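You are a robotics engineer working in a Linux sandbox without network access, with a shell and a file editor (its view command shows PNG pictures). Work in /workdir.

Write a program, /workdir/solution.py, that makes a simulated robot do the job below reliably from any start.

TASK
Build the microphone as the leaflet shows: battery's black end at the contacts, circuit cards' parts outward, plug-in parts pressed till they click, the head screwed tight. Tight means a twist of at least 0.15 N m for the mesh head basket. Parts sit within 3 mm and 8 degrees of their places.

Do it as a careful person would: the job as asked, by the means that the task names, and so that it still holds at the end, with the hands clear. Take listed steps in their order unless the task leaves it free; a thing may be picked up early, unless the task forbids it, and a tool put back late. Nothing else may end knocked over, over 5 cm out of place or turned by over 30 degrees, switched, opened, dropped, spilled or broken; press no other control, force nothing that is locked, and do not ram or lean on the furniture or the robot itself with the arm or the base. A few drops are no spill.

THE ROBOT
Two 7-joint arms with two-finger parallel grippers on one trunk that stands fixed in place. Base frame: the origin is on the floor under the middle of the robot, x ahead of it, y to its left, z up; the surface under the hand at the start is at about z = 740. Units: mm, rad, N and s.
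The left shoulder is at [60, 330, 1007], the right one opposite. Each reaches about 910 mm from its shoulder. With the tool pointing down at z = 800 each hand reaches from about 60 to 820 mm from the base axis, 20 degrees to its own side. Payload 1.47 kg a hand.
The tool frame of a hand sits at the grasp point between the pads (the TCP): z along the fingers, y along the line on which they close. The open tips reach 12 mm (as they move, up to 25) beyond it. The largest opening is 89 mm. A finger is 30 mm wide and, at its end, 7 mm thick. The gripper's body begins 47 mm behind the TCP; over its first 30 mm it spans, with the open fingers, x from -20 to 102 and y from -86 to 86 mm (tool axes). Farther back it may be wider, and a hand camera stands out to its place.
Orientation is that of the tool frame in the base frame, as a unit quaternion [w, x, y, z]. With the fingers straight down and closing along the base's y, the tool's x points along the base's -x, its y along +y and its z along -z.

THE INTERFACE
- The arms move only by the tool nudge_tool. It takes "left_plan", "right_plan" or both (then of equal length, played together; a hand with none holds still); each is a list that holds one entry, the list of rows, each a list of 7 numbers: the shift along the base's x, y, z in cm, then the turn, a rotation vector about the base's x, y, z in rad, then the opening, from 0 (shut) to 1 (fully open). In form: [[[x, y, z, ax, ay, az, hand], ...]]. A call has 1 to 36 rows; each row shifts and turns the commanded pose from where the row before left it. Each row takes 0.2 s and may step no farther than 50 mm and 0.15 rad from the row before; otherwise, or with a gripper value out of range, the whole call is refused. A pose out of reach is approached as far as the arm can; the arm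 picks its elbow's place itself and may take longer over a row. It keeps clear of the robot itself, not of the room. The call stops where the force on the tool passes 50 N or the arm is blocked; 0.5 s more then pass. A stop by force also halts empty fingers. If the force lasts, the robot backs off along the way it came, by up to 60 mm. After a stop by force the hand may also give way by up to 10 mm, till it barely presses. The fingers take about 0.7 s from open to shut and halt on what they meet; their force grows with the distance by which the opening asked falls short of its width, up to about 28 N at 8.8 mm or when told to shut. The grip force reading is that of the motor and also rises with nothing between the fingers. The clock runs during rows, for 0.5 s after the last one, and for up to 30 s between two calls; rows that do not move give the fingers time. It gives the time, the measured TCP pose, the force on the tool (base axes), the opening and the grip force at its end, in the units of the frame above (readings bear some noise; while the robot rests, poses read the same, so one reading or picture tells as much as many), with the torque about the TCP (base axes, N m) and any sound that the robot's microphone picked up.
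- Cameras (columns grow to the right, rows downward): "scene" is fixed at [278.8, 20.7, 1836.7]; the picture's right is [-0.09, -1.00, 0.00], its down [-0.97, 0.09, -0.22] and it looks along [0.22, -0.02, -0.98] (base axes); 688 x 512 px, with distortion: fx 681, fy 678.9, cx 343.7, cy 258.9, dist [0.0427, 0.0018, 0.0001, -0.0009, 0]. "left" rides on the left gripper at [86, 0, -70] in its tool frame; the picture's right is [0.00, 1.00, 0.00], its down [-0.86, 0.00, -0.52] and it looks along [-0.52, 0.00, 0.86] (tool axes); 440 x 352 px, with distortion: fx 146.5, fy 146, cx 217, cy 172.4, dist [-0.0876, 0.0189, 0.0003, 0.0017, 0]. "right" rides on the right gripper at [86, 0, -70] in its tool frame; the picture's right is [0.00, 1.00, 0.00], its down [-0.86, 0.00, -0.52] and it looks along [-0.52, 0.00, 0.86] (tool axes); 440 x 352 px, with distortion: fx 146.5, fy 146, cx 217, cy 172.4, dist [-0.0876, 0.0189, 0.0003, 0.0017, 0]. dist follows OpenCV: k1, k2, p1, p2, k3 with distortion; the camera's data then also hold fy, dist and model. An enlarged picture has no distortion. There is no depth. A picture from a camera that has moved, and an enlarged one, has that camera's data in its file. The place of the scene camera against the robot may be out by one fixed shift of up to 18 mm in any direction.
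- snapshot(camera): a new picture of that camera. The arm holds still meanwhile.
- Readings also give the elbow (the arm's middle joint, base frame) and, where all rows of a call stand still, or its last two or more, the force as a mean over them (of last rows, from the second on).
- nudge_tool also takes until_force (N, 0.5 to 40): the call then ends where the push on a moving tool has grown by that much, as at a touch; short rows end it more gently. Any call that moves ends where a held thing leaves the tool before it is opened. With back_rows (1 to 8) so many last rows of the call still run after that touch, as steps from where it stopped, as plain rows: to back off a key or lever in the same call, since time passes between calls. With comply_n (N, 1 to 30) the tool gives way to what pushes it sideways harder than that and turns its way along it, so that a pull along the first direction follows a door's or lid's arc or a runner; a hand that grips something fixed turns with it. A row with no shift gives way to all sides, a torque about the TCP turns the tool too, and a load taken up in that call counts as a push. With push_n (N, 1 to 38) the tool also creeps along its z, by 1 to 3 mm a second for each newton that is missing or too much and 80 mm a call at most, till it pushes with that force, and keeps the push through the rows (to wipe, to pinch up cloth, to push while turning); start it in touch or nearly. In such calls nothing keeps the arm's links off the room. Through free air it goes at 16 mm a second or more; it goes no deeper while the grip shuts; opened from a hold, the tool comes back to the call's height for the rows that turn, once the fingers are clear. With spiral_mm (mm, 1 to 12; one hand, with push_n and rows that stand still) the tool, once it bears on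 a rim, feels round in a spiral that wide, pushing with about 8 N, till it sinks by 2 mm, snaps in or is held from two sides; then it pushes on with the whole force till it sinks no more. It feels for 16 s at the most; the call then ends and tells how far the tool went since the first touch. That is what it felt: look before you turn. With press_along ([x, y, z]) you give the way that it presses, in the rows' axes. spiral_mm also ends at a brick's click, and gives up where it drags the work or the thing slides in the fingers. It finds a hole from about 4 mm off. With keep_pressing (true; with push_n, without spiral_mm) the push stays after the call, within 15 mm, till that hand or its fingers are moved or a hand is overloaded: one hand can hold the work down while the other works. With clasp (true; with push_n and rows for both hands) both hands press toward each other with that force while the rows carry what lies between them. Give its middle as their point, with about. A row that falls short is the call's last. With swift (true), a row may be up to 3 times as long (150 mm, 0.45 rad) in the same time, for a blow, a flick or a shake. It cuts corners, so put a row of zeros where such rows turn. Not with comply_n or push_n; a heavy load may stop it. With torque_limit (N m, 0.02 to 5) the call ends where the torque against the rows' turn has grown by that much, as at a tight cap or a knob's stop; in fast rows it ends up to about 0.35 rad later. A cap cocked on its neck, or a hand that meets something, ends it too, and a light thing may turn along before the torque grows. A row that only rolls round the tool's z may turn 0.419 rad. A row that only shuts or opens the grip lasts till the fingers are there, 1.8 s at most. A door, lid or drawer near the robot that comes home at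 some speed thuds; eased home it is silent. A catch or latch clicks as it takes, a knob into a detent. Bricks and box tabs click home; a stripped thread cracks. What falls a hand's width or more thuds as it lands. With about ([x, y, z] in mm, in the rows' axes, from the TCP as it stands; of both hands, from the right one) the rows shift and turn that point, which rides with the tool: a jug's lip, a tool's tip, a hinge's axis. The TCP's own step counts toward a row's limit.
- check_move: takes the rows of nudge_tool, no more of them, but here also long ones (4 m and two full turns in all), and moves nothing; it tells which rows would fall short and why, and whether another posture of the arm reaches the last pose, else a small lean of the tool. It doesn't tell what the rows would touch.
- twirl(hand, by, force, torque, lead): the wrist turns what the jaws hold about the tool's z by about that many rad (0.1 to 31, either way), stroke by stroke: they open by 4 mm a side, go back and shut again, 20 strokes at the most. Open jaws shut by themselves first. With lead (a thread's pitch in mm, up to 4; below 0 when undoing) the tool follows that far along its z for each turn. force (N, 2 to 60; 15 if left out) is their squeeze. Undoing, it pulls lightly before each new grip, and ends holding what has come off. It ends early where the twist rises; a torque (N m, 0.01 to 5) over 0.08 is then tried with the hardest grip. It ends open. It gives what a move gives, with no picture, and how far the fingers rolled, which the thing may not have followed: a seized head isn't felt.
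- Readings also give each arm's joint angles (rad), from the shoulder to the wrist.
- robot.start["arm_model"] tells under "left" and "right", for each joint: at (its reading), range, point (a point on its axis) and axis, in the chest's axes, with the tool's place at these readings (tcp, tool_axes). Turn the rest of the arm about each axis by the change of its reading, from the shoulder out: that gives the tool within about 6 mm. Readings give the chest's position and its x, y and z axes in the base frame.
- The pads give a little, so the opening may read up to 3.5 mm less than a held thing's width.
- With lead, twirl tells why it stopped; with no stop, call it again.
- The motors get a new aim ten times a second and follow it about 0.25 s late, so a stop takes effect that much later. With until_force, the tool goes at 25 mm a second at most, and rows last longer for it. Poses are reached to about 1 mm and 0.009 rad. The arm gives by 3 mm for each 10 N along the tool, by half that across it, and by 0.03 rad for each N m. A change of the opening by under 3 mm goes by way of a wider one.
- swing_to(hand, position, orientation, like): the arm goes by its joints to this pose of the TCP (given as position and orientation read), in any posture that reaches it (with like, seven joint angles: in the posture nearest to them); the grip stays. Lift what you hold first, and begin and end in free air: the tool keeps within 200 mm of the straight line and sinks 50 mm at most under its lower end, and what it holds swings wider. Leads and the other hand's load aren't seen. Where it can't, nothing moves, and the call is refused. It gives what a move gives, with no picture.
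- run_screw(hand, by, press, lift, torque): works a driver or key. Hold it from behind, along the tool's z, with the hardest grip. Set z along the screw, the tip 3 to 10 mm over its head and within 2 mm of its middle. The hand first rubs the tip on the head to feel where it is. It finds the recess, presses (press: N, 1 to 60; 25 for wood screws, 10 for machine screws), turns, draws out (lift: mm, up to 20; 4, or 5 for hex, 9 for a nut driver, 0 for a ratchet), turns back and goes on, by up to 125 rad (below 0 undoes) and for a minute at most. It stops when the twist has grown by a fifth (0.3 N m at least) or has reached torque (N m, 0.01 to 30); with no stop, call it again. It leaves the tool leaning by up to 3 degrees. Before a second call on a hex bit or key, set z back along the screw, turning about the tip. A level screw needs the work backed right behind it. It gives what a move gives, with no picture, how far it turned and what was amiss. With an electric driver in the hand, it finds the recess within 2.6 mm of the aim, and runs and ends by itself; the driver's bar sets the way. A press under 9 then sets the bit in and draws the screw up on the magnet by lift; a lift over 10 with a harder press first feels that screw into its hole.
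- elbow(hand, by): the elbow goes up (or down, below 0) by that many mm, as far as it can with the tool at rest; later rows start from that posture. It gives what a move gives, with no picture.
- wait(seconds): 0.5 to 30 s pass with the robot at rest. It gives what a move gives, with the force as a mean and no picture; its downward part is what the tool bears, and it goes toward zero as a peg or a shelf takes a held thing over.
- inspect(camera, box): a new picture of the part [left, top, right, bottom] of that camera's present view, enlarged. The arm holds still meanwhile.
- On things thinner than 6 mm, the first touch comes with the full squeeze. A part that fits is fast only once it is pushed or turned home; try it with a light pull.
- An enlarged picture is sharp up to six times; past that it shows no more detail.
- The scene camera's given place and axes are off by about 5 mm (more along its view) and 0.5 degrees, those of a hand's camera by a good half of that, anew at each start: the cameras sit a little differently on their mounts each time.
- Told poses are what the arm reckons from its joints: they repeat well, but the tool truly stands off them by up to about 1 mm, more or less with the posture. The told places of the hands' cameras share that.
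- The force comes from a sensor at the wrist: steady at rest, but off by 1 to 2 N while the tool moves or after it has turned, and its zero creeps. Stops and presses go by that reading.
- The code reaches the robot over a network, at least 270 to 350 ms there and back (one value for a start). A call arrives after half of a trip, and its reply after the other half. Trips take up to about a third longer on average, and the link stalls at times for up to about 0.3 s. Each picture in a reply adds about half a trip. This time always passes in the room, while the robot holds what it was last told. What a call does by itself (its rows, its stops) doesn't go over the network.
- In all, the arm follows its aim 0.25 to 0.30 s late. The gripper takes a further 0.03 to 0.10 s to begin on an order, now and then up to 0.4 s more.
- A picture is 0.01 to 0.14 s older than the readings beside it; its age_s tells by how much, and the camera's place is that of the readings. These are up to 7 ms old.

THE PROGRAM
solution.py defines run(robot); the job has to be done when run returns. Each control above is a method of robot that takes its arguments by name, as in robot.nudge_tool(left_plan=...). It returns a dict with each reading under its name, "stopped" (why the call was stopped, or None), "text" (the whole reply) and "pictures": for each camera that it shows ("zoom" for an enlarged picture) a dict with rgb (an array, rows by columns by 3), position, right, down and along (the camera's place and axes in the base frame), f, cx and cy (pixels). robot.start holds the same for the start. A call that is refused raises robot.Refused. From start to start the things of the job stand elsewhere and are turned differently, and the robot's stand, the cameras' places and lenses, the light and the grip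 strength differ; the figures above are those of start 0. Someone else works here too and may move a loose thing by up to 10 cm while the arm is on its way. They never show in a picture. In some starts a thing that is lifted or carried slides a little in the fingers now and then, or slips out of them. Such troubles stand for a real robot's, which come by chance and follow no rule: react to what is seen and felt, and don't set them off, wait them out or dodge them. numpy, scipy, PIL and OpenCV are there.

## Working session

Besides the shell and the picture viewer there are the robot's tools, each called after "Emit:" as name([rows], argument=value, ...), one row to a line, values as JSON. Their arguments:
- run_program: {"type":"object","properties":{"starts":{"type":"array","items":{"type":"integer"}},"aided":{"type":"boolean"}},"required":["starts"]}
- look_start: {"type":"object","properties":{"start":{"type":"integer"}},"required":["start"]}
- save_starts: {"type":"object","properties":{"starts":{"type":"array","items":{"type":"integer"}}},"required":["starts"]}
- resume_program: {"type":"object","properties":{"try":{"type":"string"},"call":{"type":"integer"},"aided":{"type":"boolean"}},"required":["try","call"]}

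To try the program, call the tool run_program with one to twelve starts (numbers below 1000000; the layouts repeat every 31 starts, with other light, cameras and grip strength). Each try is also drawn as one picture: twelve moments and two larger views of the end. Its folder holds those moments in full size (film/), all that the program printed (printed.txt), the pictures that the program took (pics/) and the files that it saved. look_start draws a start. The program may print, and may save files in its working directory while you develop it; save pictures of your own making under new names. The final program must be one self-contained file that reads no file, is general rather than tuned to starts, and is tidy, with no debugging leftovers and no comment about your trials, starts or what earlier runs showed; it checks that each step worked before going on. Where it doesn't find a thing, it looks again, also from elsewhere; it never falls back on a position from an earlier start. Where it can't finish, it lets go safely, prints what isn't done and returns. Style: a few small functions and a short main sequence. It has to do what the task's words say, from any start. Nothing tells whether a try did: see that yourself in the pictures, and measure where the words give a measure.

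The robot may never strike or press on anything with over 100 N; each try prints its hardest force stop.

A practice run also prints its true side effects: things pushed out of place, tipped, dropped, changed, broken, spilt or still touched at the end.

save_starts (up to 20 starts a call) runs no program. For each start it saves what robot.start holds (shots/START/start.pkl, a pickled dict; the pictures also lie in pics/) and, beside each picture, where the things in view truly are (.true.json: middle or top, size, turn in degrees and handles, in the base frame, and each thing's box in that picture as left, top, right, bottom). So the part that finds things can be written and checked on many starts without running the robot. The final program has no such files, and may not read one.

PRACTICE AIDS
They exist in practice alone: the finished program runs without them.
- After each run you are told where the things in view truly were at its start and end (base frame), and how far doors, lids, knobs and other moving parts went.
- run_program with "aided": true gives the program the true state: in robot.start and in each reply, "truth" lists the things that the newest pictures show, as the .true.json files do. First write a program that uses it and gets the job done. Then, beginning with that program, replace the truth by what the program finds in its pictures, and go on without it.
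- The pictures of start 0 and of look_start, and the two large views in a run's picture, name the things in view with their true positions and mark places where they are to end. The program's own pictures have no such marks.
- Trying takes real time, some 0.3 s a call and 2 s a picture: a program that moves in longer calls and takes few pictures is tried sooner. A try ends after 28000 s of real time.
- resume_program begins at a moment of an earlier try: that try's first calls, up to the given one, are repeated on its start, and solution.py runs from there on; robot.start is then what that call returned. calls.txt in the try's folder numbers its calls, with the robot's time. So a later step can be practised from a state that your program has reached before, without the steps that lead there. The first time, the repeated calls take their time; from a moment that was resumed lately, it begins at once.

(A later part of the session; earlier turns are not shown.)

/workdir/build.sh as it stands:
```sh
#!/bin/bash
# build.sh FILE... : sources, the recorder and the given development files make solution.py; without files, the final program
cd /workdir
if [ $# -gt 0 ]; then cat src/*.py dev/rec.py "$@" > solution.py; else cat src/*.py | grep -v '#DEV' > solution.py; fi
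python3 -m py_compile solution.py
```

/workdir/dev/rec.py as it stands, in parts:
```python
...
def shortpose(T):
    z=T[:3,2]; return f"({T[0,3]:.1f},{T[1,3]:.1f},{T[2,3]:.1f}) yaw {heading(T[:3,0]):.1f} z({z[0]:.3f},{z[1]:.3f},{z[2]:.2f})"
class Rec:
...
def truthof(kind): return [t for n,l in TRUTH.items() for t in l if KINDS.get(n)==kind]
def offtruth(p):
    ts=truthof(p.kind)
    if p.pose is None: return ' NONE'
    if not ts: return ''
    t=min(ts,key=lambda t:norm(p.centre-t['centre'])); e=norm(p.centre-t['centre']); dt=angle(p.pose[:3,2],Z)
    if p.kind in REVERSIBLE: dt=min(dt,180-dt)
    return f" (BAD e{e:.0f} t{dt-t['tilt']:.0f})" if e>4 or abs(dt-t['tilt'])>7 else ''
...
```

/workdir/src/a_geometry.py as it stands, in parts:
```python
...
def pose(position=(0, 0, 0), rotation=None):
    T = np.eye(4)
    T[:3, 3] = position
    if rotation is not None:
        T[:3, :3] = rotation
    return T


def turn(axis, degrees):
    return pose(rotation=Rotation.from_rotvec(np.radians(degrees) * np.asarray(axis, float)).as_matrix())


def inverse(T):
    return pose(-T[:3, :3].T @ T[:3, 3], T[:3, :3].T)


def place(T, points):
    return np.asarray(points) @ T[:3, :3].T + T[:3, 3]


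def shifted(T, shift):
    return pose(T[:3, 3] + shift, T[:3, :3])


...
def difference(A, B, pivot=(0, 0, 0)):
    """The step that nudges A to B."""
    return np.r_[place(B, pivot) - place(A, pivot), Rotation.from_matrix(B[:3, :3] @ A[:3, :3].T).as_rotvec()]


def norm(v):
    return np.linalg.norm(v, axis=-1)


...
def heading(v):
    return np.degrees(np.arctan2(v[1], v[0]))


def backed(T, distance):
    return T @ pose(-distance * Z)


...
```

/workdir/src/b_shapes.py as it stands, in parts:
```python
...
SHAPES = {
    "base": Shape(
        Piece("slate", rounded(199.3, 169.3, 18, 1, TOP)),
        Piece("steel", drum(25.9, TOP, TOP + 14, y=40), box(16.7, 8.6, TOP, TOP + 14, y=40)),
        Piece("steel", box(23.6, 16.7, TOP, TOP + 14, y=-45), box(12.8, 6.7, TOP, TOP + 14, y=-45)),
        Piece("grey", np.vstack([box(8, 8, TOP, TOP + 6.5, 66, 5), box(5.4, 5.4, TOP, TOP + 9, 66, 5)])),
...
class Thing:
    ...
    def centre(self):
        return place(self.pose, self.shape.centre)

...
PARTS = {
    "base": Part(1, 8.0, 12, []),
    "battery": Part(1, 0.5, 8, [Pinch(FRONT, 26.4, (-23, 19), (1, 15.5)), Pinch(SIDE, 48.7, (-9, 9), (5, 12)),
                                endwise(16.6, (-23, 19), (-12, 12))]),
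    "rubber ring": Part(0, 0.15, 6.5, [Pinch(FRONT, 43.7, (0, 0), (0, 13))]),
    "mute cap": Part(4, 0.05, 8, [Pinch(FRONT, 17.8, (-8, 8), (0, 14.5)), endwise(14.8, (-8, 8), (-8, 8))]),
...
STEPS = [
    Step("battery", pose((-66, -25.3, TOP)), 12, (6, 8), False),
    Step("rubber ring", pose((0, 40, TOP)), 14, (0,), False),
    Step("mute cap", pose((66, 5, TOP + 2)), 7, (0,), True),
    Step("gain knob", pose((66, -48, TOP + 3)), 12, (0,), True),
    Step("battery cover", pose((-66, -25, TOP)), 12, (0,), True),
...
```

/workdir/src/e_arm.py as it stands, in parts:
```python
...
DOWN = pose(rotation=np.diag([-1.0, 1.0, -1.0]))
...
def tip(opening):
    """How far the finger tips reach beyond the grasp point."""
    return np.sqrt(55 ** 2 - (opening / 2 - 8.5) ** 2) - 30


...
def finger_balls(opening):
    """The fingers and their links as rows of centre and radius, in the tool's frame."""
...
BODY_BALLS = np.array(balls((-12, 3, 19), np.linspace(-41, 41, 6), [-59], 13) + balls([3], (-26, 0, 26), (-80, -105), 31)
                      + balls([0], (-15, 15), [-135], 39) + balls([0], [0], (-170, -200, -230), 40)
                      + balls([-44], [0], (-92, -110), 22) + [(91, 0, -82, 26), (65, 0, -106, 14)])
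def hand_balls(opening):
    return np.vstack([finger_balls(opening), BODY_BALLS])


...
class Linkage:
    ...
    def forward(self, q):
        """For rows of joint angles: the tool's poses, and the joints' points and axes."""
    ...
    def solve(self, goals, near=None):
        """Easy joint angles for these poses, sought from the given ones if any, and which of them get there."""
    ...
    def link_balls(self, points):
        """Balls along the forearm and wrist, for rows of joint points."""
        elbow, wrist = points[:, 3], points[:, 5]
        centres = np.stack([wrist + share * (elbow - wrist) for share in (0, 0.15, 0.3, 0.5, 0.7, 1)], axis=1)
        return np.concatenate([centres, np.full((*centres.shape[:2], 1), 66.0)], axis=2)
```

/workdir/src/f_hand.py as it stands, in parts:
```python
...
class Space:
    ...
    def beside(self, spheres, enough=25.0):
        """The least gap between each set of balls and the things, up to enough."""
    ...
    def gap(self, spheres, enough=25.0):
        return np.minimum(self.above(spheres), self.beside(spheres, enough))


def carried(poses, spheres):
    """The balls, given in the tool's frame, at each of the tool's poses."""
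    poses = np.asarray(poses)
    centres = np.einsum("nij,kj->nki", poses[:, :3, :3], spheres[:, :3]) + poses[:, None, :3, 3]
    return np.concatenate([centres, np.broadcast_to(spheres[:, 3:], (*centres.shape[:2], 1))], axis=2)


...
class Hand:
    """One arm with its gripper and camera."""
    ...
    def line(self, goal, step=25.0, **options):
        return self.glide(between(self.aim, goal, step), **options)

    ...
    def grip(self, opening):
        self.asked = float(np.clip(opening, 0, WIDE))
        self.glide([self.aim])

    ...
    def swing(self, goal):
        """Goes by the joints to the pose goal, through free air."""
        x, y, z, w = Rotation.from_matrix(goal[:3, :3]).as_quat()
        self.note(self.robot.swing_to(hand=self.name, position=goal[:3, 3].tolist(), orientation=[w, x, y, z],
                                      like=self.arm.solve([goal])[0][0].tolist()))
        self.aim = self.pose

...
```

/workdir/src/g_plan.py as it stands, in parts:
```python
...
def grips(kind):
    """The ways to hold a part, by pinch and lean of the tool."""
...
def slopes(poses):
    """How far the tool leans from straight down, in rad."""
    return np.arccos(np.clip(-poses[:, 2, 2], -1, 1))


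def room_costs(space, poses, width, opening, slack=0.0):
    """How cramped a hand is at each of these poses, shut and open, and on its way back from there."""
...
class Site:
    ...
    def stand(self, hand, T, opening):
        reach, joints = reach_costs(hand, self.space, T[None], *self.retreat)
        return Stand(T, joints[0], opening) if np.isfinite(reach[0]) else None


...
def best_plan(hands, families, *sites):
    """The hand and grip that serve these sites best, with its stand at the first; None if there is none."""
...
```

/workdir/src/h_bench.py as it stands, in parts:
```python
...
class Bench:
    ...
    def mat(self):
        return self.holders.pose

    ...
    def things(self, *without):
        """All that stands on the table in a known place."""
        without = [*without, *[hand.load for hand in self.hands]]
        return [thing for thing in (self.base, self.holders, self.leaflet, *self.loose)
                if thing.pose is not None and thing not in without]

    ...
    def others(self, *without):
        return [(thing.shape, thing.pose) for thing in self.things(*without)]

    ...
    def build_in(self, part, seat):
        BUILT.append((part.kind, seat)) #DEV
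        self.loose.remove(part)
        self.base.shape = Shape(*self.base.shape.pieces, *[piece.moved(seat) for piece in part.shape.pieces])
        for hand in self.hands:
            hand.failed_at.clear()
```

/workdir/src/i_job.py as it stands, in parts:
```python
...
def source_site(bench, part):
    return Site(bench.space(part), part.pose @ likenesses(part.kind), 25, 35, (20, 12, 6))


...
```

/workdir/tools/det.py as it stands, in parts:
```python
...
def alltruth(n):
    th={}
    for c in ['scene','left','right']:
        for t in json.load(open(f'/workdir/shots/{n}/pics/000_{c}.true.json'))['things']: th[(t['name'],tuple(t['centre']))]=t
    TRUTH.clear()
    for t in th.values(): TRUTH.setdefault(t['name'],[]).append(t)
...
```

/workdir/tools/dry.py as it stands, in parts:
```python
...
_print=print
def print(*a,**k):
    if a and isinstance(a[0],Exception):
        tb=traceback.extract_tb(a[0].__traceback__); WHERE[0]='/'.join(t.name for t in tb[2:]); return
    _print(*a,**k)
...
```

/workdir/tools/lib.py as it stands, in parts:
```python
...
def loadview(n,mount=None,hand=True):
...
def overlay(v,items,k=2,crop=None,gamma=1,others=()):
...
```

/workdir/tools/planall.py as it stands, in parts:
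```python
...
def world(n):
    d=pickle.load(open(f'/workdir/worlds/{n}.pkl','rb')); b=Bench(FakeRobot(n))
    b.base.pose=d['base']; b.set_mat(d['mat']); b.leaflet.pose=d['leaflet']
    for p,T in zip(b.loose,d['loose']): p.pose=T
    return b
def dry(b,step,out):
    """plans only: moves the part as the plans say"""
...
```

```bash
cd /workdir && export OMP_NUM_THREADS=1 OPENBLAS_NUM_THREADS=1 && cat > /tmp/t2.py <<'E'
__name__='x'
import sys; sys.argv=['x']
exec(open('/workdir/tools/dry.py').read())
b=world(12); L,R=b.hands
for q in ([1.37,0.66,-0.17,1.64,-1.45,0.69,1.04],[1.53,0.82,-0.28,1.46,-0.76,1.33,2.16]):
    T,p,a=R.arm.forward(np.array([q])); _print(shortpose(T[0]),p[0].round(),sep='\n')
P=pose((190, 620, 1130)) @ turn(Z, 180 + 65) @ DOWN
q,ok=L.arm.solve([P]); _print(q,L.arm.forward(q)[1][0].round())
_print(b.hands[0].robot.start['arm_model']['left'].keys())
E
python3 /tmp/t2.py; grep -n "went" runs/025_start12/log.txt | awk -F: '$1<276' | tail -8 | cut -c1-200; grep " l " runs/025_start12/trace.txt | awk '$1<306' | tail -2 | cut -c1-200
```

```text
(395.3,293.5,883.6) yaw 92.3 z(0.823,0.272,-0.50)
[[  60. -330. 1007.]
 [  60. -330. 1007.]
 [  96. -154. 1238.]
 [ 113. -116. 1207.]
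 [ 231.  170. 1039.]
 [ 231.  170. 1039.]
 [ 272.  253.  958.]]
(374.9,171.1,841.9) yaw -25.4 z(0.713,-0.441,-0.55)
[[  60. -330. 1007.]
 [  60. -330. 1007.]
 [  69. -116. 1207.]
 [  85.  -82. 1170.]
 [ 189.  215. 1015.]
 [ 189.  215. 1015.]
 [ 268.  237.  924.]]
[[-1.15 -0.51 -0.    2.05 -0.    1.6  -0.01]] [[  60.  330. 1007.]
 [  60.  330. 1007.]
 [   1.  199. 1262.]
 [  20.  241. 1288.]
 [ 159.  551. 1377.]
 [ 159.  551. 1377.]
 [ 190.  620. 1280.]]
dict_keys(['at', 'range', 'point', 'axis', 'slides', 'tcp', 'tool_axes'])
248:[287 549s 617r]    went True [ 1.    1.    0.11  0.87 -0.54  0.94 -2.16] 
252:[290 560s 626r]    went True [ 1.57  0.76 -0.49  1.63 -0.18  0.5   1.1 ] 
256:[292 569s 635r]    went True [ 0.18 -0.9  -0.72  2.01 -0.57  1.84  0.65] 
258:[293 575s 638r]    went True [ 0.89 -0.3  -0.37  2.67 -1.16  0.99 -0.97] 
262:[296 585s 646r]    went True [ 0.9   0.39 -0.35  2.25 -0.85  0.91  2.43] 
266:[299 597s 654r]    went True [ 0.07  0.39 -0.12  1.87  0.13  1.14 -2.94] 
270:[302 609s 664r]    went True [-0.5  -0.59 -0.43  2.05 -0.23  1.64  0.26] 
272:[304 619s 669r]    went True [ 1.17  0.74 -0.06  1.44 -1.41  0.66 -1.23] 
300 l 1 [0. 0. 0.] {} -> [544.1 334.8 842.6] F [ 0.   0.3 -0.6] T [-0.06  0.12  0.05] 35.6  
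302 l 32 [-354.28  284.58  286.72] {} -> [ 190.   619.1 1129.5] F [ 0.3  0.1 -0.4] T [-0.02  0.06 -0.01] 35.6  
```

```bash
cd /workdir && cat > dev/exp5.py <<'E'
def run(robot):
    robot=Rec(robot); L,R=Hand(robot,'left'),Hand(robot,'right')
    def face(lean,corner,roll,depth=8):
        # card in its own frame: width along x, top at z=62
        T=turn(Y,lean)@turn(Z,roll)@DOWN; f=T[:3,2]; a=np.array([f[2],0,-f[0]]); a=a*np.sign(a[0])*corner
        end=np.array([14*corner,0,62])+depth*f+(8 if abs(lean)>20 else 7)*a*(1 if abs(lean)<20 else 1)
        return shifted(T,end-tip(2)*f)
    def edge(lean,roll,z): 
        T=turn(X,lean)@turn(Z,roll)@DOWN; return shifted(T,np.array([0,0,z])+(5-tip(28))*T[:3,2])
    C=pose((470,0,930))@turn(Z,90)   # card x = base y
    C2=pose((470,0,930))
    tests=[('45/45',C@face(45,1,180),2,C@face(-45,-1,0),14),('30/30',C@face(30,1,180),2,C@face(-30,-1,0),14),('60/0',C@face(60,1,180),2,C@face(0,-1,0),14),('45/15',C@face(45,1,180),2,C@face(-15,-1,0),14),
           ('45/45 cameras in',C@face(45,1,0),2,C@face(-45,-1,180),14),('60/30 A camera in',C@face(60,1,0),2,C@face(-30,-1,0),14),
           ('edge90/0',C2@edge(-90,90,25),28,C2@pose((0,0,52+tip(2)))@DOWN,14),('edge90 other roll/0',C2@edge(-90,270,25),28,C2@pose((0,0,52+tip(2)))@DOWN,14)]
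    for name,A,wa,B,wb in tests:
        try:
            R.swing(pose((450,-330,1150))@turn(Z,180)@DOWN); L.swing(A); L.grip(wa); R.grip(wb)
            a,b=carried([A],hand_balls(wa))[0],carried([B],hand_balls(wb))[0]
            G=norm(a[:,None,:3]-b[None,:,:3])-a[:,None,3]-b[None,:,3]; n=len(BODY_BALLS)
            print(name,'model gaps finger %.1f body %.1f'%(G[:-n,:-n].min(),G[-n:,-n:].min()),'A x',A[:3,0].round(2),'B x',B[:3,0].round(2))
            if G.min()<0: continue
            R.swing(backed(B,110)); ok=R.line(B,6,until_force=3)
            print('   ',ok,difference(R.pose,B).round(2),R.stopped[:100],[v for k,v in R.reply.items() if 'reach' in k],R.force, L.joints,R.joints)
            R.line(backed(B,110))
        except robot.Refused as e: print(name,'refused',str(e)[:200])
E
./build.sh dev/exp5.py
```

```text
(no output)
```

Emit:
run_program(starts=[0], aided=true)

```text
start 0: the program ran to its end; ended at 138 s after 53 calls; force stops 0; side effects: none; picture: runs/026_start0/film.png
truly, at the start (base frame, mm): microphone desk base middle [500.0, -10.0, 768.0], turned -90.0 degrees; rubber damping ring middle [308.0, 77.0, 754.0], turned 61.0 degrees; preamp circuit card middle [581.0, 250.0, 780.0], turned -90.0 degrees; preamp circuit card middle [581.0, 325.0, 780.0], turned -90.0 degrees; microphone body tube middle [644.0, 73.0, 785.0], turned -28.0 degrees; brass trim ring middle [485.0, -195.0, 765.0], turned -90.0 degrees; nine volt battery middle [343.0, 239.0, 758.0], turned -82.0 degrees; microphone frame middle [473.0, 184.0, 771.0], turned -78.0 degrees; capsule deck middle [504.0, 329.0, 758.0], turned -23.0 degrees; capsule saddle middle [643.0, 302.0, 761.0], turned 135.0 degrees; microphone capsule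 middle [349.0, 0.0, 754.0], turned -88.0 degrees; mesh head basket middle [625.0, -208.0, 785.0], turned 132.0 degrees; battery cover middle [308.0, 369.0, 759.0], turned -52.0 degrees; gain knob middle [386.0, 154.0, 758.0], turned -176.0 degrees; mute button cap middle [297.0, 0.0, 747.0], turned -103.0 degrees; pop filter middle [545.0, -330.0, 850.0], turned -90.0 degrees
truly, at the end (base frame, mm): microphone desk base middle [500.0, -10.0, 768.0], turned -90.0 degrees; rubber damping ring middle [308.0, 77.0, 754.0], turned 61.0 degrees; preamp circuit card middle [581.0, 250.0, 780.0], turned -90.0 degrees; preamp circuit card middle [581.0, 325.0, 780.0], turned -90.0 degrees; microphone body tube middle [644.0, 73.0, 785.0], turned -28.0 degrees; brass trim ring middle [485.0, -195.0, 765.0], turned -90.0 degrees; nine volt battery middle [343.0, 239.0, 758.0], turned -82.0 degrees; microphone frame middle [473.0, 184.0, 771.0], turned -78.0 degrees; capsule deck middle [504.0, 329.0, 758.0], turned -23.0 degrees; capsule saddle middle [643.0, 302.0, 761.0], turned 135.0 degrees; microphone capsule middle [349.0, 0.0, 754.0], turned -88.0 degrees; mesh head basket middle [625.0, -208.0, 785.0], turned 132.0 degrees; battery cover middle [308.0, 369.0, 759.0], turned -52.0 degrees; gain knob middle [386.0, 154.0, 758.0], turned -176.0 degrees; mute button cap middle [297.0, 0.0, 747.0], turned -103.0 degrees; pop filter middle [545.0, -330.0, 850.0], turned -90.0 degrees
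45/45 model gaps finger 8.6 body 86.5 A x [ 0.    0.71 -0.71] B x [-0.   -0.71 -0.71]
    True [ 0.2  -0.01  0.3  -0.    0.01 -0.  ]  [] [0.1 0.  0.1] [ 0.45 -0.07 -0.07  2.21  0.96  0.92  1.37] [ 0.2  -0.07  0.17  2.21  0.98  0.93  1.36]
30/30 model gaps finger 9.1 body 30.1 A x [ 0.    0.87 -0.5 ] B x [-0.   -0.87 -0.5 ]
    True [ 0.2  -0.77  0.18 -0.   -0.   -0.  ]  [] [ 0.2 -0.1  0.1] [ 0.47 -0.06 -0.01  2.12  0.6   0.92  1.71] [ 0.31 -0.06  0.15  2.11  0.61  0.93  1.7 ]
60/0 model gaps finger 10.1 body 26.8 A x [ 0.    0.5  -0.87] B x [-0. -1.  0.]
    True [-0.1   0.2   0.99 -0.   -0.    0.01]  [] [ 0.1 -0.2  0.1] [ 0.41 -0.04 -0.11  2.28  1.29  1.03  1.06] [ 0.61  0.12  0.03  1.77 -0.    1.24  2.22]
45/15 model gaps finger 9.2 body 28.6 A x [ 0.    0.71 -0.71] B x [-0.   -0.97 -0.26]
    True [-0.1  -0.23  0.31  0.   -0.    0.  ]  [] [-0.1 -0.1 -0.1] [ 0.43 -0.07 -0.05  2.21  0.96  0.92  1.38] [0.38 0.01 0.18 1.96 0.25 1.04 2.01]
45/45 cameras in model gaps finger 8.6 body -2.1 A x [-0.   -0.71  0.71] B x [0.   0.71 0.71]
60/30 A camera in model gaps finger 9.7 body 47.3 A x [-0.   -0.5   0.87] B x [-0.   -0.87 -0.5 ]
    True [ 0.4  -0.97  0.08  0.    0.   -0.01]  [] [-0.1 -0.3  0.2] [ 0.44 -0.04 -0.15  2.28  1.29  1.04 -2.09] [ 0.32 -0.06  0.14  2.11  0.6   0.93  1.7 ]
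edge90/0 model gaps finger 10.9 body 24.8 A x [-0. -0.  1.] B x [-1.  0.  0.]
    True [-0.4   0.    0.59  0.   -0.    0.  ]  [] [0.1 0.4 0.3] [ 0.14  0.29  0.03  2.31  1.71  1.48 -2.61] [ 0.58  0.17  0.1   1.72 -0.02  1.25 -2.45]
edge90 other roll/0 model gaps finger 10.9 body 62.1 A x [ 0.  0. -1.] B x [-1.  0.  0.]
    True [-0.4  -0.1  -0.11  0.    0.    0.  ]  [] [ 0.1  0.  -0.1] [0.07 0.29 0.1  2.31 1.7  1.46 0.53] [ 0.56  0.17  0.13  1.72 -0.02  1.25 -2.44]
```

```bash
cd /workdir && export OMP_NUM_THREADS=1 OPENBLAS_NUM_THREADS=1 && cat > /tmp/t2.py <<'E'
__name__='x'
import sys; sys.argv=['x']
exec(open('/workdir/tools/dry.py').read())
for n,k in((10,2),(17,2),(3,3),(4,3)):
    b=world(n); alltruth(n); step=STEPS[k]
    for s in STEPS[:k]: b.build_in(next(p for p in b.loose if p.kind==s.kind),s.seat)
    part=next(p for p in b.loose if p.kind==step.kind); _print(n,part.kind,shortpose(part.pose),part.centre,truthof(part.kind)[0]['centre'],'on mat',place(inverse(b.mat),part.centre))
    _print('  near',[(t.kind,round(cKDTree(place(t.pose,t.shape.points)).query(place(part.pose,part.shape.points))[0].min()),offtruth(t) if t.kind in PARTS else '') for t in b.things(part) if cKDTree(place(t.pose,t.shape.points)).query(part.centre)[0]<70])
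    for h in b.hands:
        p=best_plan([h],grips(part.kind),source_site(b,part)); _print('  ',h.name,p and (p.cost,p.width,shortpose(p.stand.pose)))
E
python3 /tmp/t2.py
```

```text
10 mute cap (781.2,-257.0,748.7) yaw -82.4 z(-0.991,-0.132,-0.00) [ 773.88 -257.93  748.72] [768.0, -252.0, 749.0] on mat [263.76 191.09  -0.37]
  near [('leaflet', 58, '')]
   left None
   right None
17 mute cap (780.8,-397.5,748.6) yaw -87.1 z(-0.999,-0.051,-0.01) [ 773.48 -397.83  748.57] [770.0, -395.0, 749.0] on mat [291.03 190.24  -0.71]
  near [('leaflet', 0, '')]
   left None
   right None
3 gain knob (850.0,-161.7,751.7) yaw -177.4 z(-0.035,0.992,0.12) [ 849.72 -152.9   752.83] [493.0, -163.0, 758.0] on mat [142.79 220.69   3.33]
  near [('leaflet', 9, ''), ('capsule', 3, ' (BAD e388 t-83)')]
   left None
   right None
4 gain knob (571.4,181.4,759.7) yaw 16.2 z(0.266,-0.956,0.12) [573.8  172.9  760.83] [331.0, -155.0, 749.0] on mat [-232.05   43.99   12.11]
  near [('holders', 39, ''), ('card', 46, ''), ('capsule', 0, ' (BAD e123 t-88)')]
   left (5.66547828763254, 25.3, '(563.8,177.9,782.2) yaw -69.2 z(0.289,0.230,-0.93)')
   right (5.914384219619115, 25.3, '(563.8,177.9,782.2) yaw 110.8 z(0.289,0.230,-0.93)')
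```

```bash
cd /workdir && export OMP_NUM_THREADS=1 OPENBLAS_NUM_THREADS=1 && ls runs/012_start72 runs/012_start79 runs/025_start4 | head -70; cat > /tmp/t2.py <<'E'
__name__='x'
import sys; sys.argv=['x']
exec(open('/workdir/tools/dry.py').read())
ims=[]
for n,run in((10,'012_start72'),(17,'012_start79')):
    b=world(n); alltruth(n); _print(shortpose(b.leaflet.pose),shortpose(b.mat))
    f=sorted(glob.glob(f'runs/{run}/over_right*.pkl')) or [f'runs/{run}/right.pkl']
    v=loadview(f[-1][:-4]); im=overlay(v,b.others()+[(SHAPES['mat'],b.mat)],1,gamma=.7); ims.append(im[:700,300:1200])
cv2.imwrite('view/a.png',np.hstack(ims)[...,::-1])
E
python3 /tmp/t2.py
```

```text
runs/012_start72:
calls.txt
film
film.png
left.jpg
left.pkl
log.txt
pics
printed.txt
right.jpg
right.pkl
solution.py

runs/012_start79:
calls.txt
film
film.png
left.jpg
left.pkl
log.txt
pics
printed.txt
right.jpg
right.pkl
solution.py

runs/025_start4:
calib_39.jpg
calib_39.pkl
calib_41.jpg
calib_41.pkl
calib_43.jpg
calib_43.pkl
calib_46.jpg
calib_46.pkl
calib_48.jpg
calib_48.pkl
calib_50.jpg
calib_50.pkl
calls.txt
exam_126_0.jpg
exam_126_0.pkl
exam_126_1.jpg
exam_126_1.pkl
exam_156_0.jpg
exam_156_0.pkl
exam_156_1.jpg
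exam_156_1.pkl
exam_195_0.jpg
exam_195_0.pkl
exam_195_1.jpg
exam_195_1.pkl
exam_93_0.jpg
exam_93_0.pkl
exam_93_1.jpg
exam_93_1.pkl
film
film.png
hold_105.jpg
hold_105.pkl
hold_134.jpg
hold_134.pkl
hold_141.jpg
hold_141.pkl
hold_164.jpg
hold_164.pkl
hold_171.jpg
hold_171.pkl
hold_98.jpg
hold_98.pkl
(852.4,-2.6,738.9) yaw -97.8 z(-0.024,-0.028,1.00) (573.0,-1.5,748.9) yaw -87.8 z(0.000,0.001,1.00)
(799.4,-208.2,741.8) yaw -94.8 z(0.040,0.048,1.00) (581.9,-107.7,748.8) yaw -89.7 z(0.000,0.002,1.00)
```

View /workdir/view/a.png

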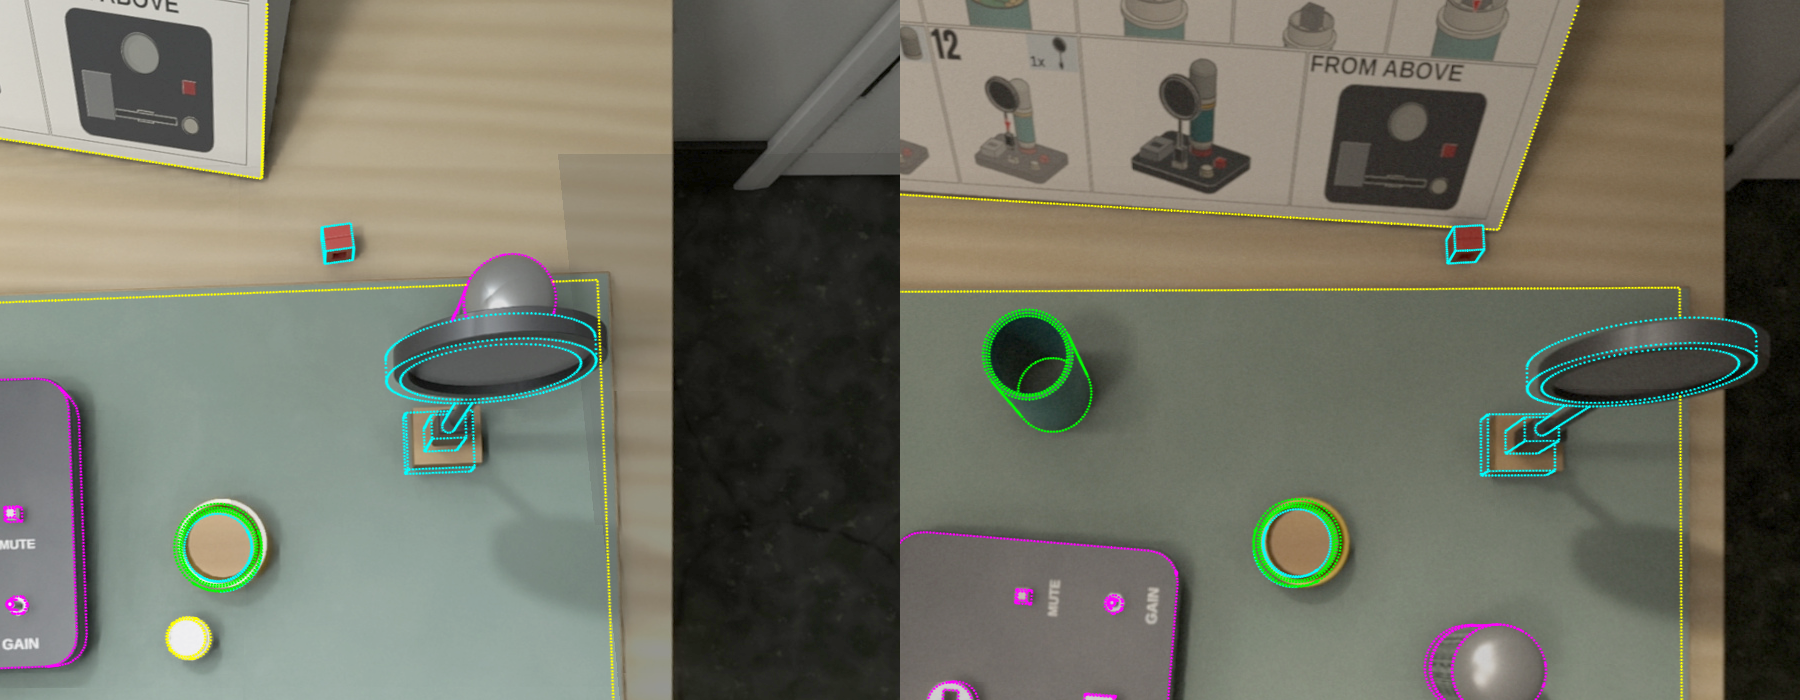

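```bash
cd /workdir && export OMP_NUM_THREADS=1 OPENBLAS_NUM_THREADS=1 && cat > /tmp/t2.py <<'E'
__name__='x'
import sys; sys.argv=['x']
exec(open('/workdir/tools/dry.py').read())
for n,k in((10,2),(17,2)):
    b=world(n); alltruth(n); step=STEPS[k]
    for s in STEPS[:k]: b.build_in(next(p for p in b.loose if p.kind==s.kind),s.seat)
    part=next(p for p in b.loose if p.kind==step.kind); h=b.hands[1]
    _print(n,[(t.kind,t.centre.round()) for t in b.things(part) if norm(t.centre-part.centre)<260])
    site=source_site(b,part); sp=site.space
    for f in grips(part.kind):
        for P in site.poses:
            T=P@f.poses[f.costs.argmin()]
            if slopes(T[None])[0]<1.3 and T[0,2]>-0.1:
                q,ok=h.arm.solve([T]); q2,ok2=h.arm.solve([pose(25*Z)@T@pose(-35*Z)],q[0])
                Ts=P@f.poses
                _print(f.width,'z',T[:3,2],'x',T[:3,0],ok,ok2,'q4 %.2f'%q[0,3],'link %.0f'%sp.gap(h.arm.link_balls(h.arm.forward(q)[1]))[0],'body %.0f'%sp.beside(carried(Ts,BODY_BALLS)).max(),'fing %.1f'%sp.gap(carried(Ts,finger_balls(f.width+6))).max(),room_costs(sp,Ts,f.width,f.width+6).min().round(1))
E
python3 /tmp/t2.py
```

```text
10 [('gain knob', array([ 531., -167.,  758.])), ('brass ring', array([ 585., -186.,  765.])), ('basket', array([ 716., -351.,  786.])), ('pop filter', array([ 650., -319.,  850.]))]
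17.8 z [ 0.   -0.01 -1.  ] x [-0.99 -0.13 -0.  ] [False] [False] q4 0.83 link 20 body 25 fing 13.7 0.3
17.8 z [ 0.26  0.03 -0.97] x [-0.96 -0.13 -0.26] [ True] [ True] q4 1.30 link -1 body 21 fing 13.7 inf
17.8 z [ 0.5   0.06 -0.87] x [-0.86 -0.12 -0.5 ] [ True] [ True] q4 1.62 link 5 body -12 fing 12.3 inf
17.8 z [ 0.7   0.09 -0.71] x [-0.7  -0.1  -0.71] [ True] [ True] q4 1.79 link 25 body -25 fing 0.8 inf
17.8 z [ 0.86  0.11 -0.5 ] x [-0.49 -0.07 -0.87] [ True] [ True] q4 1.81 link 4 body -3 fing -3.1 inf
17.8 z [ 0.86  0.11 -0.5 ] x [0.49 0.07 0.87] [ True] [ True] q4 1.81 link -2 body -3 fing -3.1 inf
17.8 z [ 0.7   0.09 -0.71] x [0.7  0.1  0.71] [ True] [ True] q4 1.80 link 25 body -25 fing 0.8 inf
17.8 z [ 0.5   0.06 -0.87] x [0.86 0.12 0.5 ] [ True] [ True] q4 1.65 link -1 body -12 fing 12.3 inf
17.8 z [ 0.26  0.03 -0.97] x [0.96 0.13 0.26] [ True] [ True] q4 1.35 link -21 body 22 fing 13.7 0.1
17.8 z [ 0.   -0.01 -1.  ] x [0.99 0.13 0.  ] [ True] [ True] q4 0.71 link 10 body 5 fing 13.7 inf
14.8 z [-0.03  0.25 -0.97] x [ 0.13 -0.96 -0.25] [False] [False] q4 0.68 link -6 body 25 fing 13.0 0.0
14.8 z [ 0.12 -0.86 -0.49] x [ 0.06 -0.49  0.87] [False] [False] q4 0.68 link 25 body 25 fing 6.7 inf
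14.8 z [-0.06  0.49 -0.87] x [ 0.12 -0.86 -0.49] [False] [False] q4 0.68 link -15 body 12 fing 12.8 0.8
14.8 z [ 0.1  -0.71 -0.7 ] x [ 0.09 -0.69  0.71] [False] [False] q4 0.68 link 25 body 25 fing 10.1 0.0
14.8 z [-0.09  0.69 -0.71] x [ 0.1  -0.71 -0.7 ] [False] [False] q4 0.68 link 5 body -4 fing 4.8 inf
14.8 z [ 0.07 -0.5  -0.86] x [ 0.11 -0.85  0.51] [False] [False] q4 0.68 link 25 body 25 fing 12.6 0.0
14.8 z [ 0.04 -0.26 -0.96] x [ 0.13 -0.96  0.27] [ True] [False] q4 0.68 link 25 body 25 fing 12.9 0.0
14.8 z [ 0.   -0.01 -1.  ] x [ 0.13 -0.99  0.01] [ True] [ True] q4 0.71 link 10 body 25 fing 13.7 0.0
14.8 z [-0.03  0.25 -0.97] x [ 0.13 -0.96 -0.25] [False] [False] q4 0.68 link -6 body 25 fing 13.0 0.0
14.8 z [-0.06  0.49 -0.87] x [ 0.12 -0.86 -0.49] [False] [False] q4 0.68 link -15 body 12 fing 12.8 0.8
14.8 z [ 0.12 -0.86 -0.49] x [ 0.06 -0.49  0.87] [False] [False] q4 0.68 link 25 body 25 fing 6.7 inf
14.8 z [-0.09  0.69 -0.71] x [ 0.1  -0.71 -0.7 ] [False] [False] q4 0.68 link 5 body -4 fing 4.8 inf
14.8 z [ 0.1  -0.71 -0.7 ] x [ 0.09 -0.69  0.71] [False] [False] q4 0.68 link 25 body 25 fing 10.1 0.0
14.8 z [ 0.07 -0.5  -0.86] x [ 0.11 -0.85  0.51] [False] [False] q4 0.68 link 25 body 25 fing 12.6 0.0
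14.8 z [ 0.04 -0.26 -0.96] x [ 0.13 -0.96  0.27] [ True] [False] q4 0.68 link 25 body 25 fing 12.9 0.0
14.8 z [ 0.   -0.01 -1.  ] x [ 0.13 -0.99  0.01] [ True] [ True] q4 0.71 link 10 body 25 fing 13.7 0.0
14.8 z [-0.03  0.25 -0.97] x [ 0.13 -0.96 -0.25] [False] [False] q4 0.68 link -6 body 25 fing 13.0 0.0
14.8 z [-0.06  0.49 -0.87] x [ 0.12 -0.86 -0.49] [False] [False] q4 0.68 link -15 body 12 fing 12.8 0.8
14.8 z [ 0.12 -0.86 -0.49] x [ 0.06 -0.49  0.87] [False] [False] q4 0.68 link 25 body 25 fing 6.7 inf
14.8 z [-0.09  0.69 -0.71] x [ 0.1  -0.71 -0.7 ] [False] [False] q4 0.68 link 5 body -4 fing 4.8 inf
14.8 z [ 0.1  -0.71 -0.7 ] x [ 0.09 -0.69  0.71] [False] [False] q4 0.68 link 25 body 25 fing 10.1 0.0
14.8 z [ 0.07 -0.5  -0.86] x [ 0.11 -0.85  0.51] [False] [False] q4 0.68 link 25 body 25 fing 12.6 0.0
14.8 z [ 0.04 -0.26 -0.96] x [ 0.13 -0.96  0.27] [ True] [False] q4 0.68 link 25 body 25 fing 12.9 0.0
14.8 z [ 0.   -0.01 -1.  ] x [ 0.13 -0.99  0.01] [ True] [ True] q4 0.71 link 10 body 25 fing 13.7 0.0
14.8 z [-0.03  0.25 -0.97] x [ 0.13 -0.96 -0.25] [False] [False] q4 0.68 link -6 body 25 fing 13.0 0.0
14.8 z [-0.06  0.49 -0.87] x [ 0.12 -0.86 -0.49] [False] [False] q4 0.68 link -15 body 12 fing 12.8 0.8
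14.8 z [ 0.12 -0.86 -0.49] x [ 0.06 -0.49  0.87] [False] [False] q4 0.68 link 25 body 25 fing 6.7 inf
14.8 z [-0.09  0.69 -0.71] x [ 0.1  -0.71 -0.7 ] [False] [False] q4 0.68 link 5 body -4 fing 4.8 inf
14.8 z [ 0.1  -0.71 -0.7 ] x [ 0.09 -0.69  0.71] [False] [False] q4 0.68 link 25 body 25 fing 10.1 0.0
14.8 z [ 0.07 -0.5  -0.86] x [ 0.11 -0.85  0.51] [False] [False] q4 0.68 link 25 body 25 fing 12.6 0.0
14.8 z [ 0.04 -0.26 -0.96] x [ 0.13 -0.96  0.27] [ True] [False] q4 0.68 link 25 body 25 fing 12.9 0.0
14.8 z [ 0.   -0.01 -1.  ] x [ 0.13 -0.99  0.01] [ True] [ True] q4 0.71 link 10 body 25 fing 13.7 0.0
17 [('leaflet', array([ 856., -206.,  879.])), ('brass ring', array([ 588., -293.,  765.])), ('pop filter', array([ 648., -427.,  850.]))]
17.8 z [ 0.01 -0.01 -1.  ] x [-1.   -0.05 -0.01] [ True] [False] q4 0.68 link 14 body -3 fing 0.0 inf
17.8 z [ 0.26  0.01 -0.96] x [-0.96 -0.05 -0.26] [ True] [ True] q4 1.34 link -15 body 2 fing 2.9 inf
17.8 z [ 0.5   0.02 -0.86] x [-0.86 -0.05 -0.51] [ True] [ True] q4 1.65 link -1 body -21 fing 3.7 inf
17.8 z [ 0.71  0.03 -0.7 ] x [-0.7  -0.04 -0.71] [ True] [ True] q4 1.80 link -7 body -29 fing 5.1 inf
17.8 z [ 0.87  0.04 -0.49] x [-0.49 -0.03 -0.87] [ True] [ True] q4 1.82 link -62 body -19 fing 4.9 inf
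17.8 z [ 0.87  0.04 -0.49] x [0.49 0.03 0.87] [ True] [ True] q4 1.80 link -64 body -19 fing 4.9 inf
17.8 z [ 0.71  0.03 -0.7 ] x [0.7  0.04 0.71] [ True] [ True] q4 1.80 link -14 body -29 fing 5.1 inf
17.8 z [ 0.5   0.02 -0.86] x [0.86 0.05 0.51] [ True] [ True] q4 1.66 link -0 body -21 fing 3.7 inf
17.8 z [ 0.26  0.01 -0.96] x [0.96 0.05 0.26] [ True] [ True] q4 1.36 link -26 body -4 fing 2.9 inf
17.8 z [ 0.01 -0.01 -1.  ] x [1.   0.05 0.01] [ True] [ True] q4 0.75 link 7 body -4 fing 0.0 inf
14.8 z [-0.01  0.25 -0.97] x [ 0.05 -0.97 -0.25] [False] [False] q4 0.68 link -5 body -11 fing -4.7 inf
14.8 z [ 0.05 -0.87 -0.49] x [ 0.02 -0.49  0.87] [False] [False] q4 0.68 link 11 body -11 fing -5.7 inf
14.8 z [-0.02  0.49 -0.87] x [ 0.05 -0.87 -0.49] [False] [False] q4 0.68 link -10 body 9 fing -4.5 inf
14.8 z [ 0.04 -0.71 -0.7 ] x [ 0.03 -0.7   0.71] [ True] [ True] q4 0.69 link 25 body -9 fing -5.5 inf
14.8 z [-0.03  0.7  -0.71] x [ 0.04 -0.71 -0.7 ] [False] [False] q4 0.68 link 11 body 25 fing -1.8 inf
14.8 z [ 0.03 -0.5  -0.86] x [ 0.04 -0.86  0.51] [ True] [ True] q4 0.82 link 25 body -7 fing -5.7 inf
14.8 z [-0.04  0.86 -0.51] x [ 0.03 -0.5  -0.86] [False] [False] q4 0.68 link 25 body 25 fing -1.8 inf
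14.8 z [ 0.02 -0.26 -0.96] x [ 0.05 -0.96  0.27] [ True] [ True] q4 0.85 link 25 body -7 fing -5.9 inf
14.8 z [ 0.01 -0.01 -1.  ] x [ 0.05 -1.    0.01] [ True] [ True] q4 0.75 link 7 body -10 fing -5.8 inf
14.8 z [-0.01  0.25 -0.97] x [ 0.05 -0.97 -0.25] [False] [False] q4 0.68 link -5 body -11 fing -4.7 inf
14.8 z [-0.02  0.49 -0.87] x [ 0.05 -0.87 -0.49] [False] [False] q4 0.68 link -10 body 9 fing -4.5 inf
14.8 z [ 0.05 -0.87 -0.49] x [ 0.02 -0.49  0.87] [False] [False] q4 0.68 link 11 body -11 fing -5.7 inf
14.8 z [-0.03  0.7  -0.71] x [ 0.04 -0.71 -0.7 ] [False] [False] q4 0.68 link 11 body 25 fing -1.8 inf
14.8 z [ 0.04 -0.71 -0.7 ] x [ 0.03 -0.7   0.71] [ True] [ True] q4 0.69 link 25 body -9 fing -5.5 inf
14.8 z [-0.04  0.86 -0.51] x [ 0.03 -0.5  -0.86] [False] [False] q4 0.68 link 25 body 25 fing -1.8 inf
14.8 z [ 0.03 -0.5  -0.86] x [ 0.04 -0.86  0.51] [ True] [ True] q4 0.82 link 25 body -7 fing -5.7 inf
14.8 z [ 0.02 -0.26 -0.96] x [ 0.05 -0.96  0.27] [ True] [ True] q4 0.85 link 25 body -7 fing -5.9 inf
14.8 z [ 0.01 -0.01 -1.  ] x [ 0.05 -1.    0.01] [ True] [ True] q4 0.75 link 7 body -10 fing -5.8 inf
14.8 z [-0.01  0.25 -0.97] x [ 0.05 -0.97 -0.25] [False] [False] q4 0.68 link -5 body -11 fing -4.7 inf
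14.8 z [-0.02  0.49 -0.87] x [ 0.05 -0.87 -0.49] [False] [False] q4 0.68 link -10 body 9 fing -4.5 inf
14.8 z [ 0.05 -0.87 -0.49] x [ 0.02 -0.49  0.87] [False] [False] q4 0.68 link 11 body -11 fing -5.7 inf
14.8 z [-0.03  0.7  -0.71] x [ 0.04 -0.71 -0.7 ] [False] [False] q4 0.68 link 11 body 25 fing -1.8 inf
14.8 z [ 0.04 -0.71 -0.7 ] x [ 0.03 -0.7   0.71] [ True] [ True] q4 0.69 link 25 body -9 fing -5.5 inf
14.8 z [-0.04  0.86 -0.51] x [ 0.03 -0.5  -0.86] [False] [False] q4 0.68 link 25 body 25 fing -1.8 inf
14.8 z [ 0.03 -0.5  -0.86] x [ 0.04 -0.86  0.51] [ True] [ True] q4 0.82 link 25 body -7 fing -5.7 inf
14.8 z [ 0.02 -0.26 -0.96] x [ 0.05 -0.96  0.27] [ True] [ True] q4 0.85 link 25 body -7 fing -5.9 inf
14.8 z [ 0.01 -0.01 -1.  ] x [ 0.05 -1.    0.01] [ True] [ True] q4 0.75 link 7 body -10 fing -5.8 inf
14.8 z [-0.01  0.25 -0.97] x [ 0.05 -0.97 -0.25] [False] [False] q4 0.68 link -5 body -11 fing -4.7 inf
14.8 z [-0.02  0.49 -0.87] x [ 0.05 -0.87 -0.49] [False] [False] q4 0.68 link -10 body 9 fing -4.5 inf
14.8 z [ 0.05 -0.87 -0.49] x [ 0.02 -0.49  0.87] [False] [False] q4 0.68 link 11 body -11 fing -5.7 inf
14.8 z [-0.03  0.7  -0.71] x [ 0.04 -0.71 -0.7 ] [False] [False] q4 0.68 link 11 body 25 fing -1.8 inf
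14.8 z [ 0.04 -0.71 -0.7 ] x [ 0.03 -0.7   0.71] [ True] [ True] q4 0.69 link 25 body -9 fing -5.5 inf
14.8 z [-0.04  0.86 -0.51] x [ 0.03 -0.5  -0.86] [False] [False] q4 0.68 link 25 body 25 fing -1.8 inf
14.8 z [ 0.03 -0.5  -0.86] x [ 0.04 -0.86  0.51] [ True] [ True] q4 0.82 link 25 body -7 fing -5.7 inf
14.8 z [ 0.02 -0.26 -0.96] x [ 0.05 -0.96  0.27] [ True] [ True] q4 0.85 link 25 body -7 fing -5.9 inf
14.8 z [ 0.01 -0.01 -1.  ] x [ 0.05 -1.    0.01] [ True] [ True] q4 0.75 link 7 body -10 fing -5.8 inf
```

```bash
cd /workdir && export OMP_NUM_THREADS=1 OPENBLAS_NUM_THREADS=1 && grep -h "survey" runs/02[45]_*/log.txt | grep -v "survey base" | cut -c1-330 | sed 's/battery cover/cover/' | head -24; cat tools/surv.py; cat > /tmp/t2.py <<'E'
__name__='x'
import sys; sys.argv=['x']
exec(open('/workdir/tools/dry.py').read())
for n in (0,1,2,3,4,5,6,7,9,10,11,12,13,14,15,17):
    b=world(n); L=b.leaflet.pose; _print(n,place(inverse(b.mat),L[:3,3]).round(),'yaw %.0f'%(heading(L[:3,0])-heading(b.mat[:3,0])),'tilt',(L[2,:2]*57).round(1),end=' | ')
E
python3 /tmp/t2.py
```

```text
[87 95s 197r] survey battery 0.23 rubber ring 0.73 mute cap 0.76 gain knob 0.79 cover 0.78 frame 0.62 tube 0.66 deck 0.50 saddle 0.66 capsule 0.44 basket 0.34 (BAD e9 t-1)
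[87 91s 170r] survey battery 0.68 rubber ring 0.78 mute cap 0.87 gain knob 0.57 cover 0.78 frame 0.07 NONE tube 0.70 deck 0.71 saddle 0.84 capsule 0.53 basket 0.50
[123 142s 245r] survey battery 0.59 rubber ring 0.70 mute cap 0.81 gain knob 0.49 cover 0.83 frame 0.39 tube 0.74 deck 0.59 saddle 0.78 capsule 0.60 basket 0.49
[217 298s 457r] survey mute cap 0.76 gain knob 0.54 cover 0.69 frame 0.11 (BAD e684 t1) tube 0.71 deck 0.79 saddle 0.81 capsule 0.58 basket 0.42
[380 548s 757r] survey frame 0.34 tube 0.57 deck 0.62 saddle 0.78 capsule 0.58 basket 0.51
[831 1401s 1666r] survey pop filter 0.47 (BAD e10 t-1)
[87 90s 230r] survey battery 0.60 rubber ring 0.76 mute cap 0.89 gain knob 0.69 cover 0.87 frame 0.64 tube 0.56 deck 0.74 saddle 0.76 capsule 0.52 basket 0.42 (BAD e7 t1)
[87 92s 224r] survey battery 0.65 rubber ring 0.81 mute cap 0.84 gain knob 0.71 cover 0.88 (BAD e6 t1) frame 0.73 tube 0.57 (BAD e5 t-0) deck 0.69 saddle 0.82 capsule 0.51 basket 0.44 (BAD e8 t1)
[130 164s 290r] survey battery 0.62 rubber ring 0.79 mute cap 0.86 gain knob 0.66 cover 0.88 (BAD e6 t1) frame 0.65 tube 0.67 (BAD e5 t-0) deck 0.71 saddle 0.82 capsule 0.48 basket 0.41 (BAD e8 t0)
[411 661s 751r] survey card 0.80 tube 0.25 (BAD e5 t-0) deck 0.83 saddle 0.81 capsule 0.59 basket 0.42 (BAD e8 t1)
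[501 832s 914r] survey card 0.71 tube 0.62 (BAD e5 t-0) deck 0.50 saddle 0.78 capsule 0.56 basket 0.36 (BAD e9 t1)
[87 91s 209r] survey battery 0.60 rubber ring 0.80 mute cap 0.92 gain knob 0.80 (BAD e4 t8) cover 0.73 frame 0.64 tube 0.73 (BAD e6 t-0) deck 0.77 saddle 0.72 capsule 0.51 basket 0.52
[413 652s 752r] survey card 0.51 tube 0.63 (BAD e6 t-0) deck 0.55 (BAD e2 t180) saddle 0.79 capsule 0.55 basket 0.55
[448 734s 848r] survey card 0.63 tube 0.51 (BAD e6 t-1) deck 0.51 saddle 0.67 capsule 0.61 basket 0.53
[491 805s 946r] survey card 0.31 (BAD e22 t-5) tube 0.72 (BAD e7 t-0) deck 0.47 saddle 0.74 capsule 0.49 basket 0.59
[534 874s 1023r] survey card 0.63 tube 0.72 (BAD e7 t-0) deck 0.53 saddle 0.72 capsule 0.51 basket 0.54
[577 946s 1115r] survey card 0.52 tube 0.64 (BAD e6 t-0) deck 0.56 (BAD e2 t180) saddle 0.79 capsule 0.58 basket 0.58
[612 1026s 1223r] survey card 0.36 (BAD e23 t-2) tube 0.54 (BAD e7 t-1) deck 0.50 saddle 0.69 capsule 0.54 basket 0.52
[672 1126s 1329r] survey card 0.41 (BAD e18 t-16) tube 0.71 (BAD e7 t-0) deck 0.52 saddle 0.75 capsule 0.51 basket 0.58
[715 1188s 1406r] survey card 0.31 (BAD e16 t-1) tube 0.73 (BAD e7 t-0) deck 0.60 saddle 0.72 capsule 0.52 basket 0.56
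[87 95s 228r] survey battery 0.66 (BAD e2 t9) rubber ring 0.78 mute cap 0.87 gain knob 0.58 (BAD e357 t83) cover 0.93 frame 0.66 tube 0.38 deck 0.76 saddle 0.83 capsule 0.68 (BAD e388 t-83) basket 0.55 (BAD e6 t1)
[185 255s 395r] survey mute cap 0.84 gain knob 0.41 (BAD e606 t78) cover 0.78 frame 0.70 tube 0.37 deck 0.51 saddle 0.73 capsule 0.55 basket 0.62 (BAD e7 t1)
[270 458s 639r] survey gain knob 0.57 cover 0.85 frame 0.66 tube 0.46 deck 0.71 saddle 0.78 capsule 0.65 basket 0.49 (BAD e8 t0)
[698 1164s 1321r] survey 
exec(open('/workdir/tools/lib.py').read())
import json
KINDS={'microphone desk base':'base','rubber damping ring':'rubber ring','preamp circuit card':'card','microphone body tube':'tube','brass trim ring':'brass ring','nine volt battery':'battery','microphone frame':'frame','capsule deck':'deck','capsule saddle':'saddle','microphone capsule':'capsule','mesh head basket':'basket','battery cover':'battery cover','gain knob':'gain knob','mute button cap':'mute cap','pop filter':'pop filter'}
RUNS=[f'runs/012_start{s}' for s in [64, 65, 67, 68, 69, 71, 72, 73, 74, 75, 76, 79]]
def truth(run):
    s=int(run.split('start')[1])%31
    return json.load(open(f'/workdir/shots/{s}/pics/000_scene.true.json'))['things']
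def truepose(t):
    s=SHAPES[KINDS[t['name']]]
    T=pose(t['centre'])@turn(Z,t['yaw'])
    if t['tilt']>45: T=T@turn(X,90)
    return T@pose(-s.centre)
class Q(dict):
    __getattr__=dict.__getitem__
def truemat(tt):
    g=lambda n:[np.array(t['centre']) for t in tt if KINDS[t['name']]==n]
    far=max(g('card'),key=lambda c:c[1]); yaw=heading(g('pop filter')[0]-far)-heading(np.array([655,-36,0]))
    M=turn(Z,yaw); M[:3,3]=g('brass ring')[0]-place(M,[185,5,0]); M[2,3]=749
    return M
0 [-61. 241.  -8.] yaw 5 tilt [ 0.3 -0.5] | 1 [ 77. 244.  -8.] yaw -5 tilt [ 1.1 -0.5] | 2 [ -3. 262.  -8.] yaw -5 tilt [ 0.9 -1.2] | 3 [-85. 248.  -8.] yaw -8 tilt [-0.5 -0.6] | 4 [ 65. 209.  -8.] yaw -3 tilt [ 2.2 -1.1] | 5 [-12. 269.  -8.] yaw 5 tilt [-0.3 -0.6] | 6 [ 43. 252.  -9.] yaw -0 tilt [0.8 0. ] | 7 [ 48. 226.  -9.] yaw 2 tilt [-0.9 -0.1] | 9 [ -4. 257.  -9.] yaw -13 tilt [0.9 0.4] | 10 [ 12. 279. -10.] yaw -10 tilt [-1.8  1.2] | 11 [-75. 245.  -7.] yaw 5 tilt [ 1.3 -1.8] | 12 [-92. 264.  -8.] yaw -10 tilt [-1.4 -0. ] | 13 [-15. 264.  -9.] yaw -4 tilt [-0.2 -0.2] | 14 [ 15. 242.  -7.] yaw -4 tilt [-2.3 -1.8] | 15 [  2. 242. -11.] yaw 8 tilt [-0.4  1.8] | 17 [101. 217.  -7.] yaw -5 tilt [ 2.9 -2. ] | 
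```

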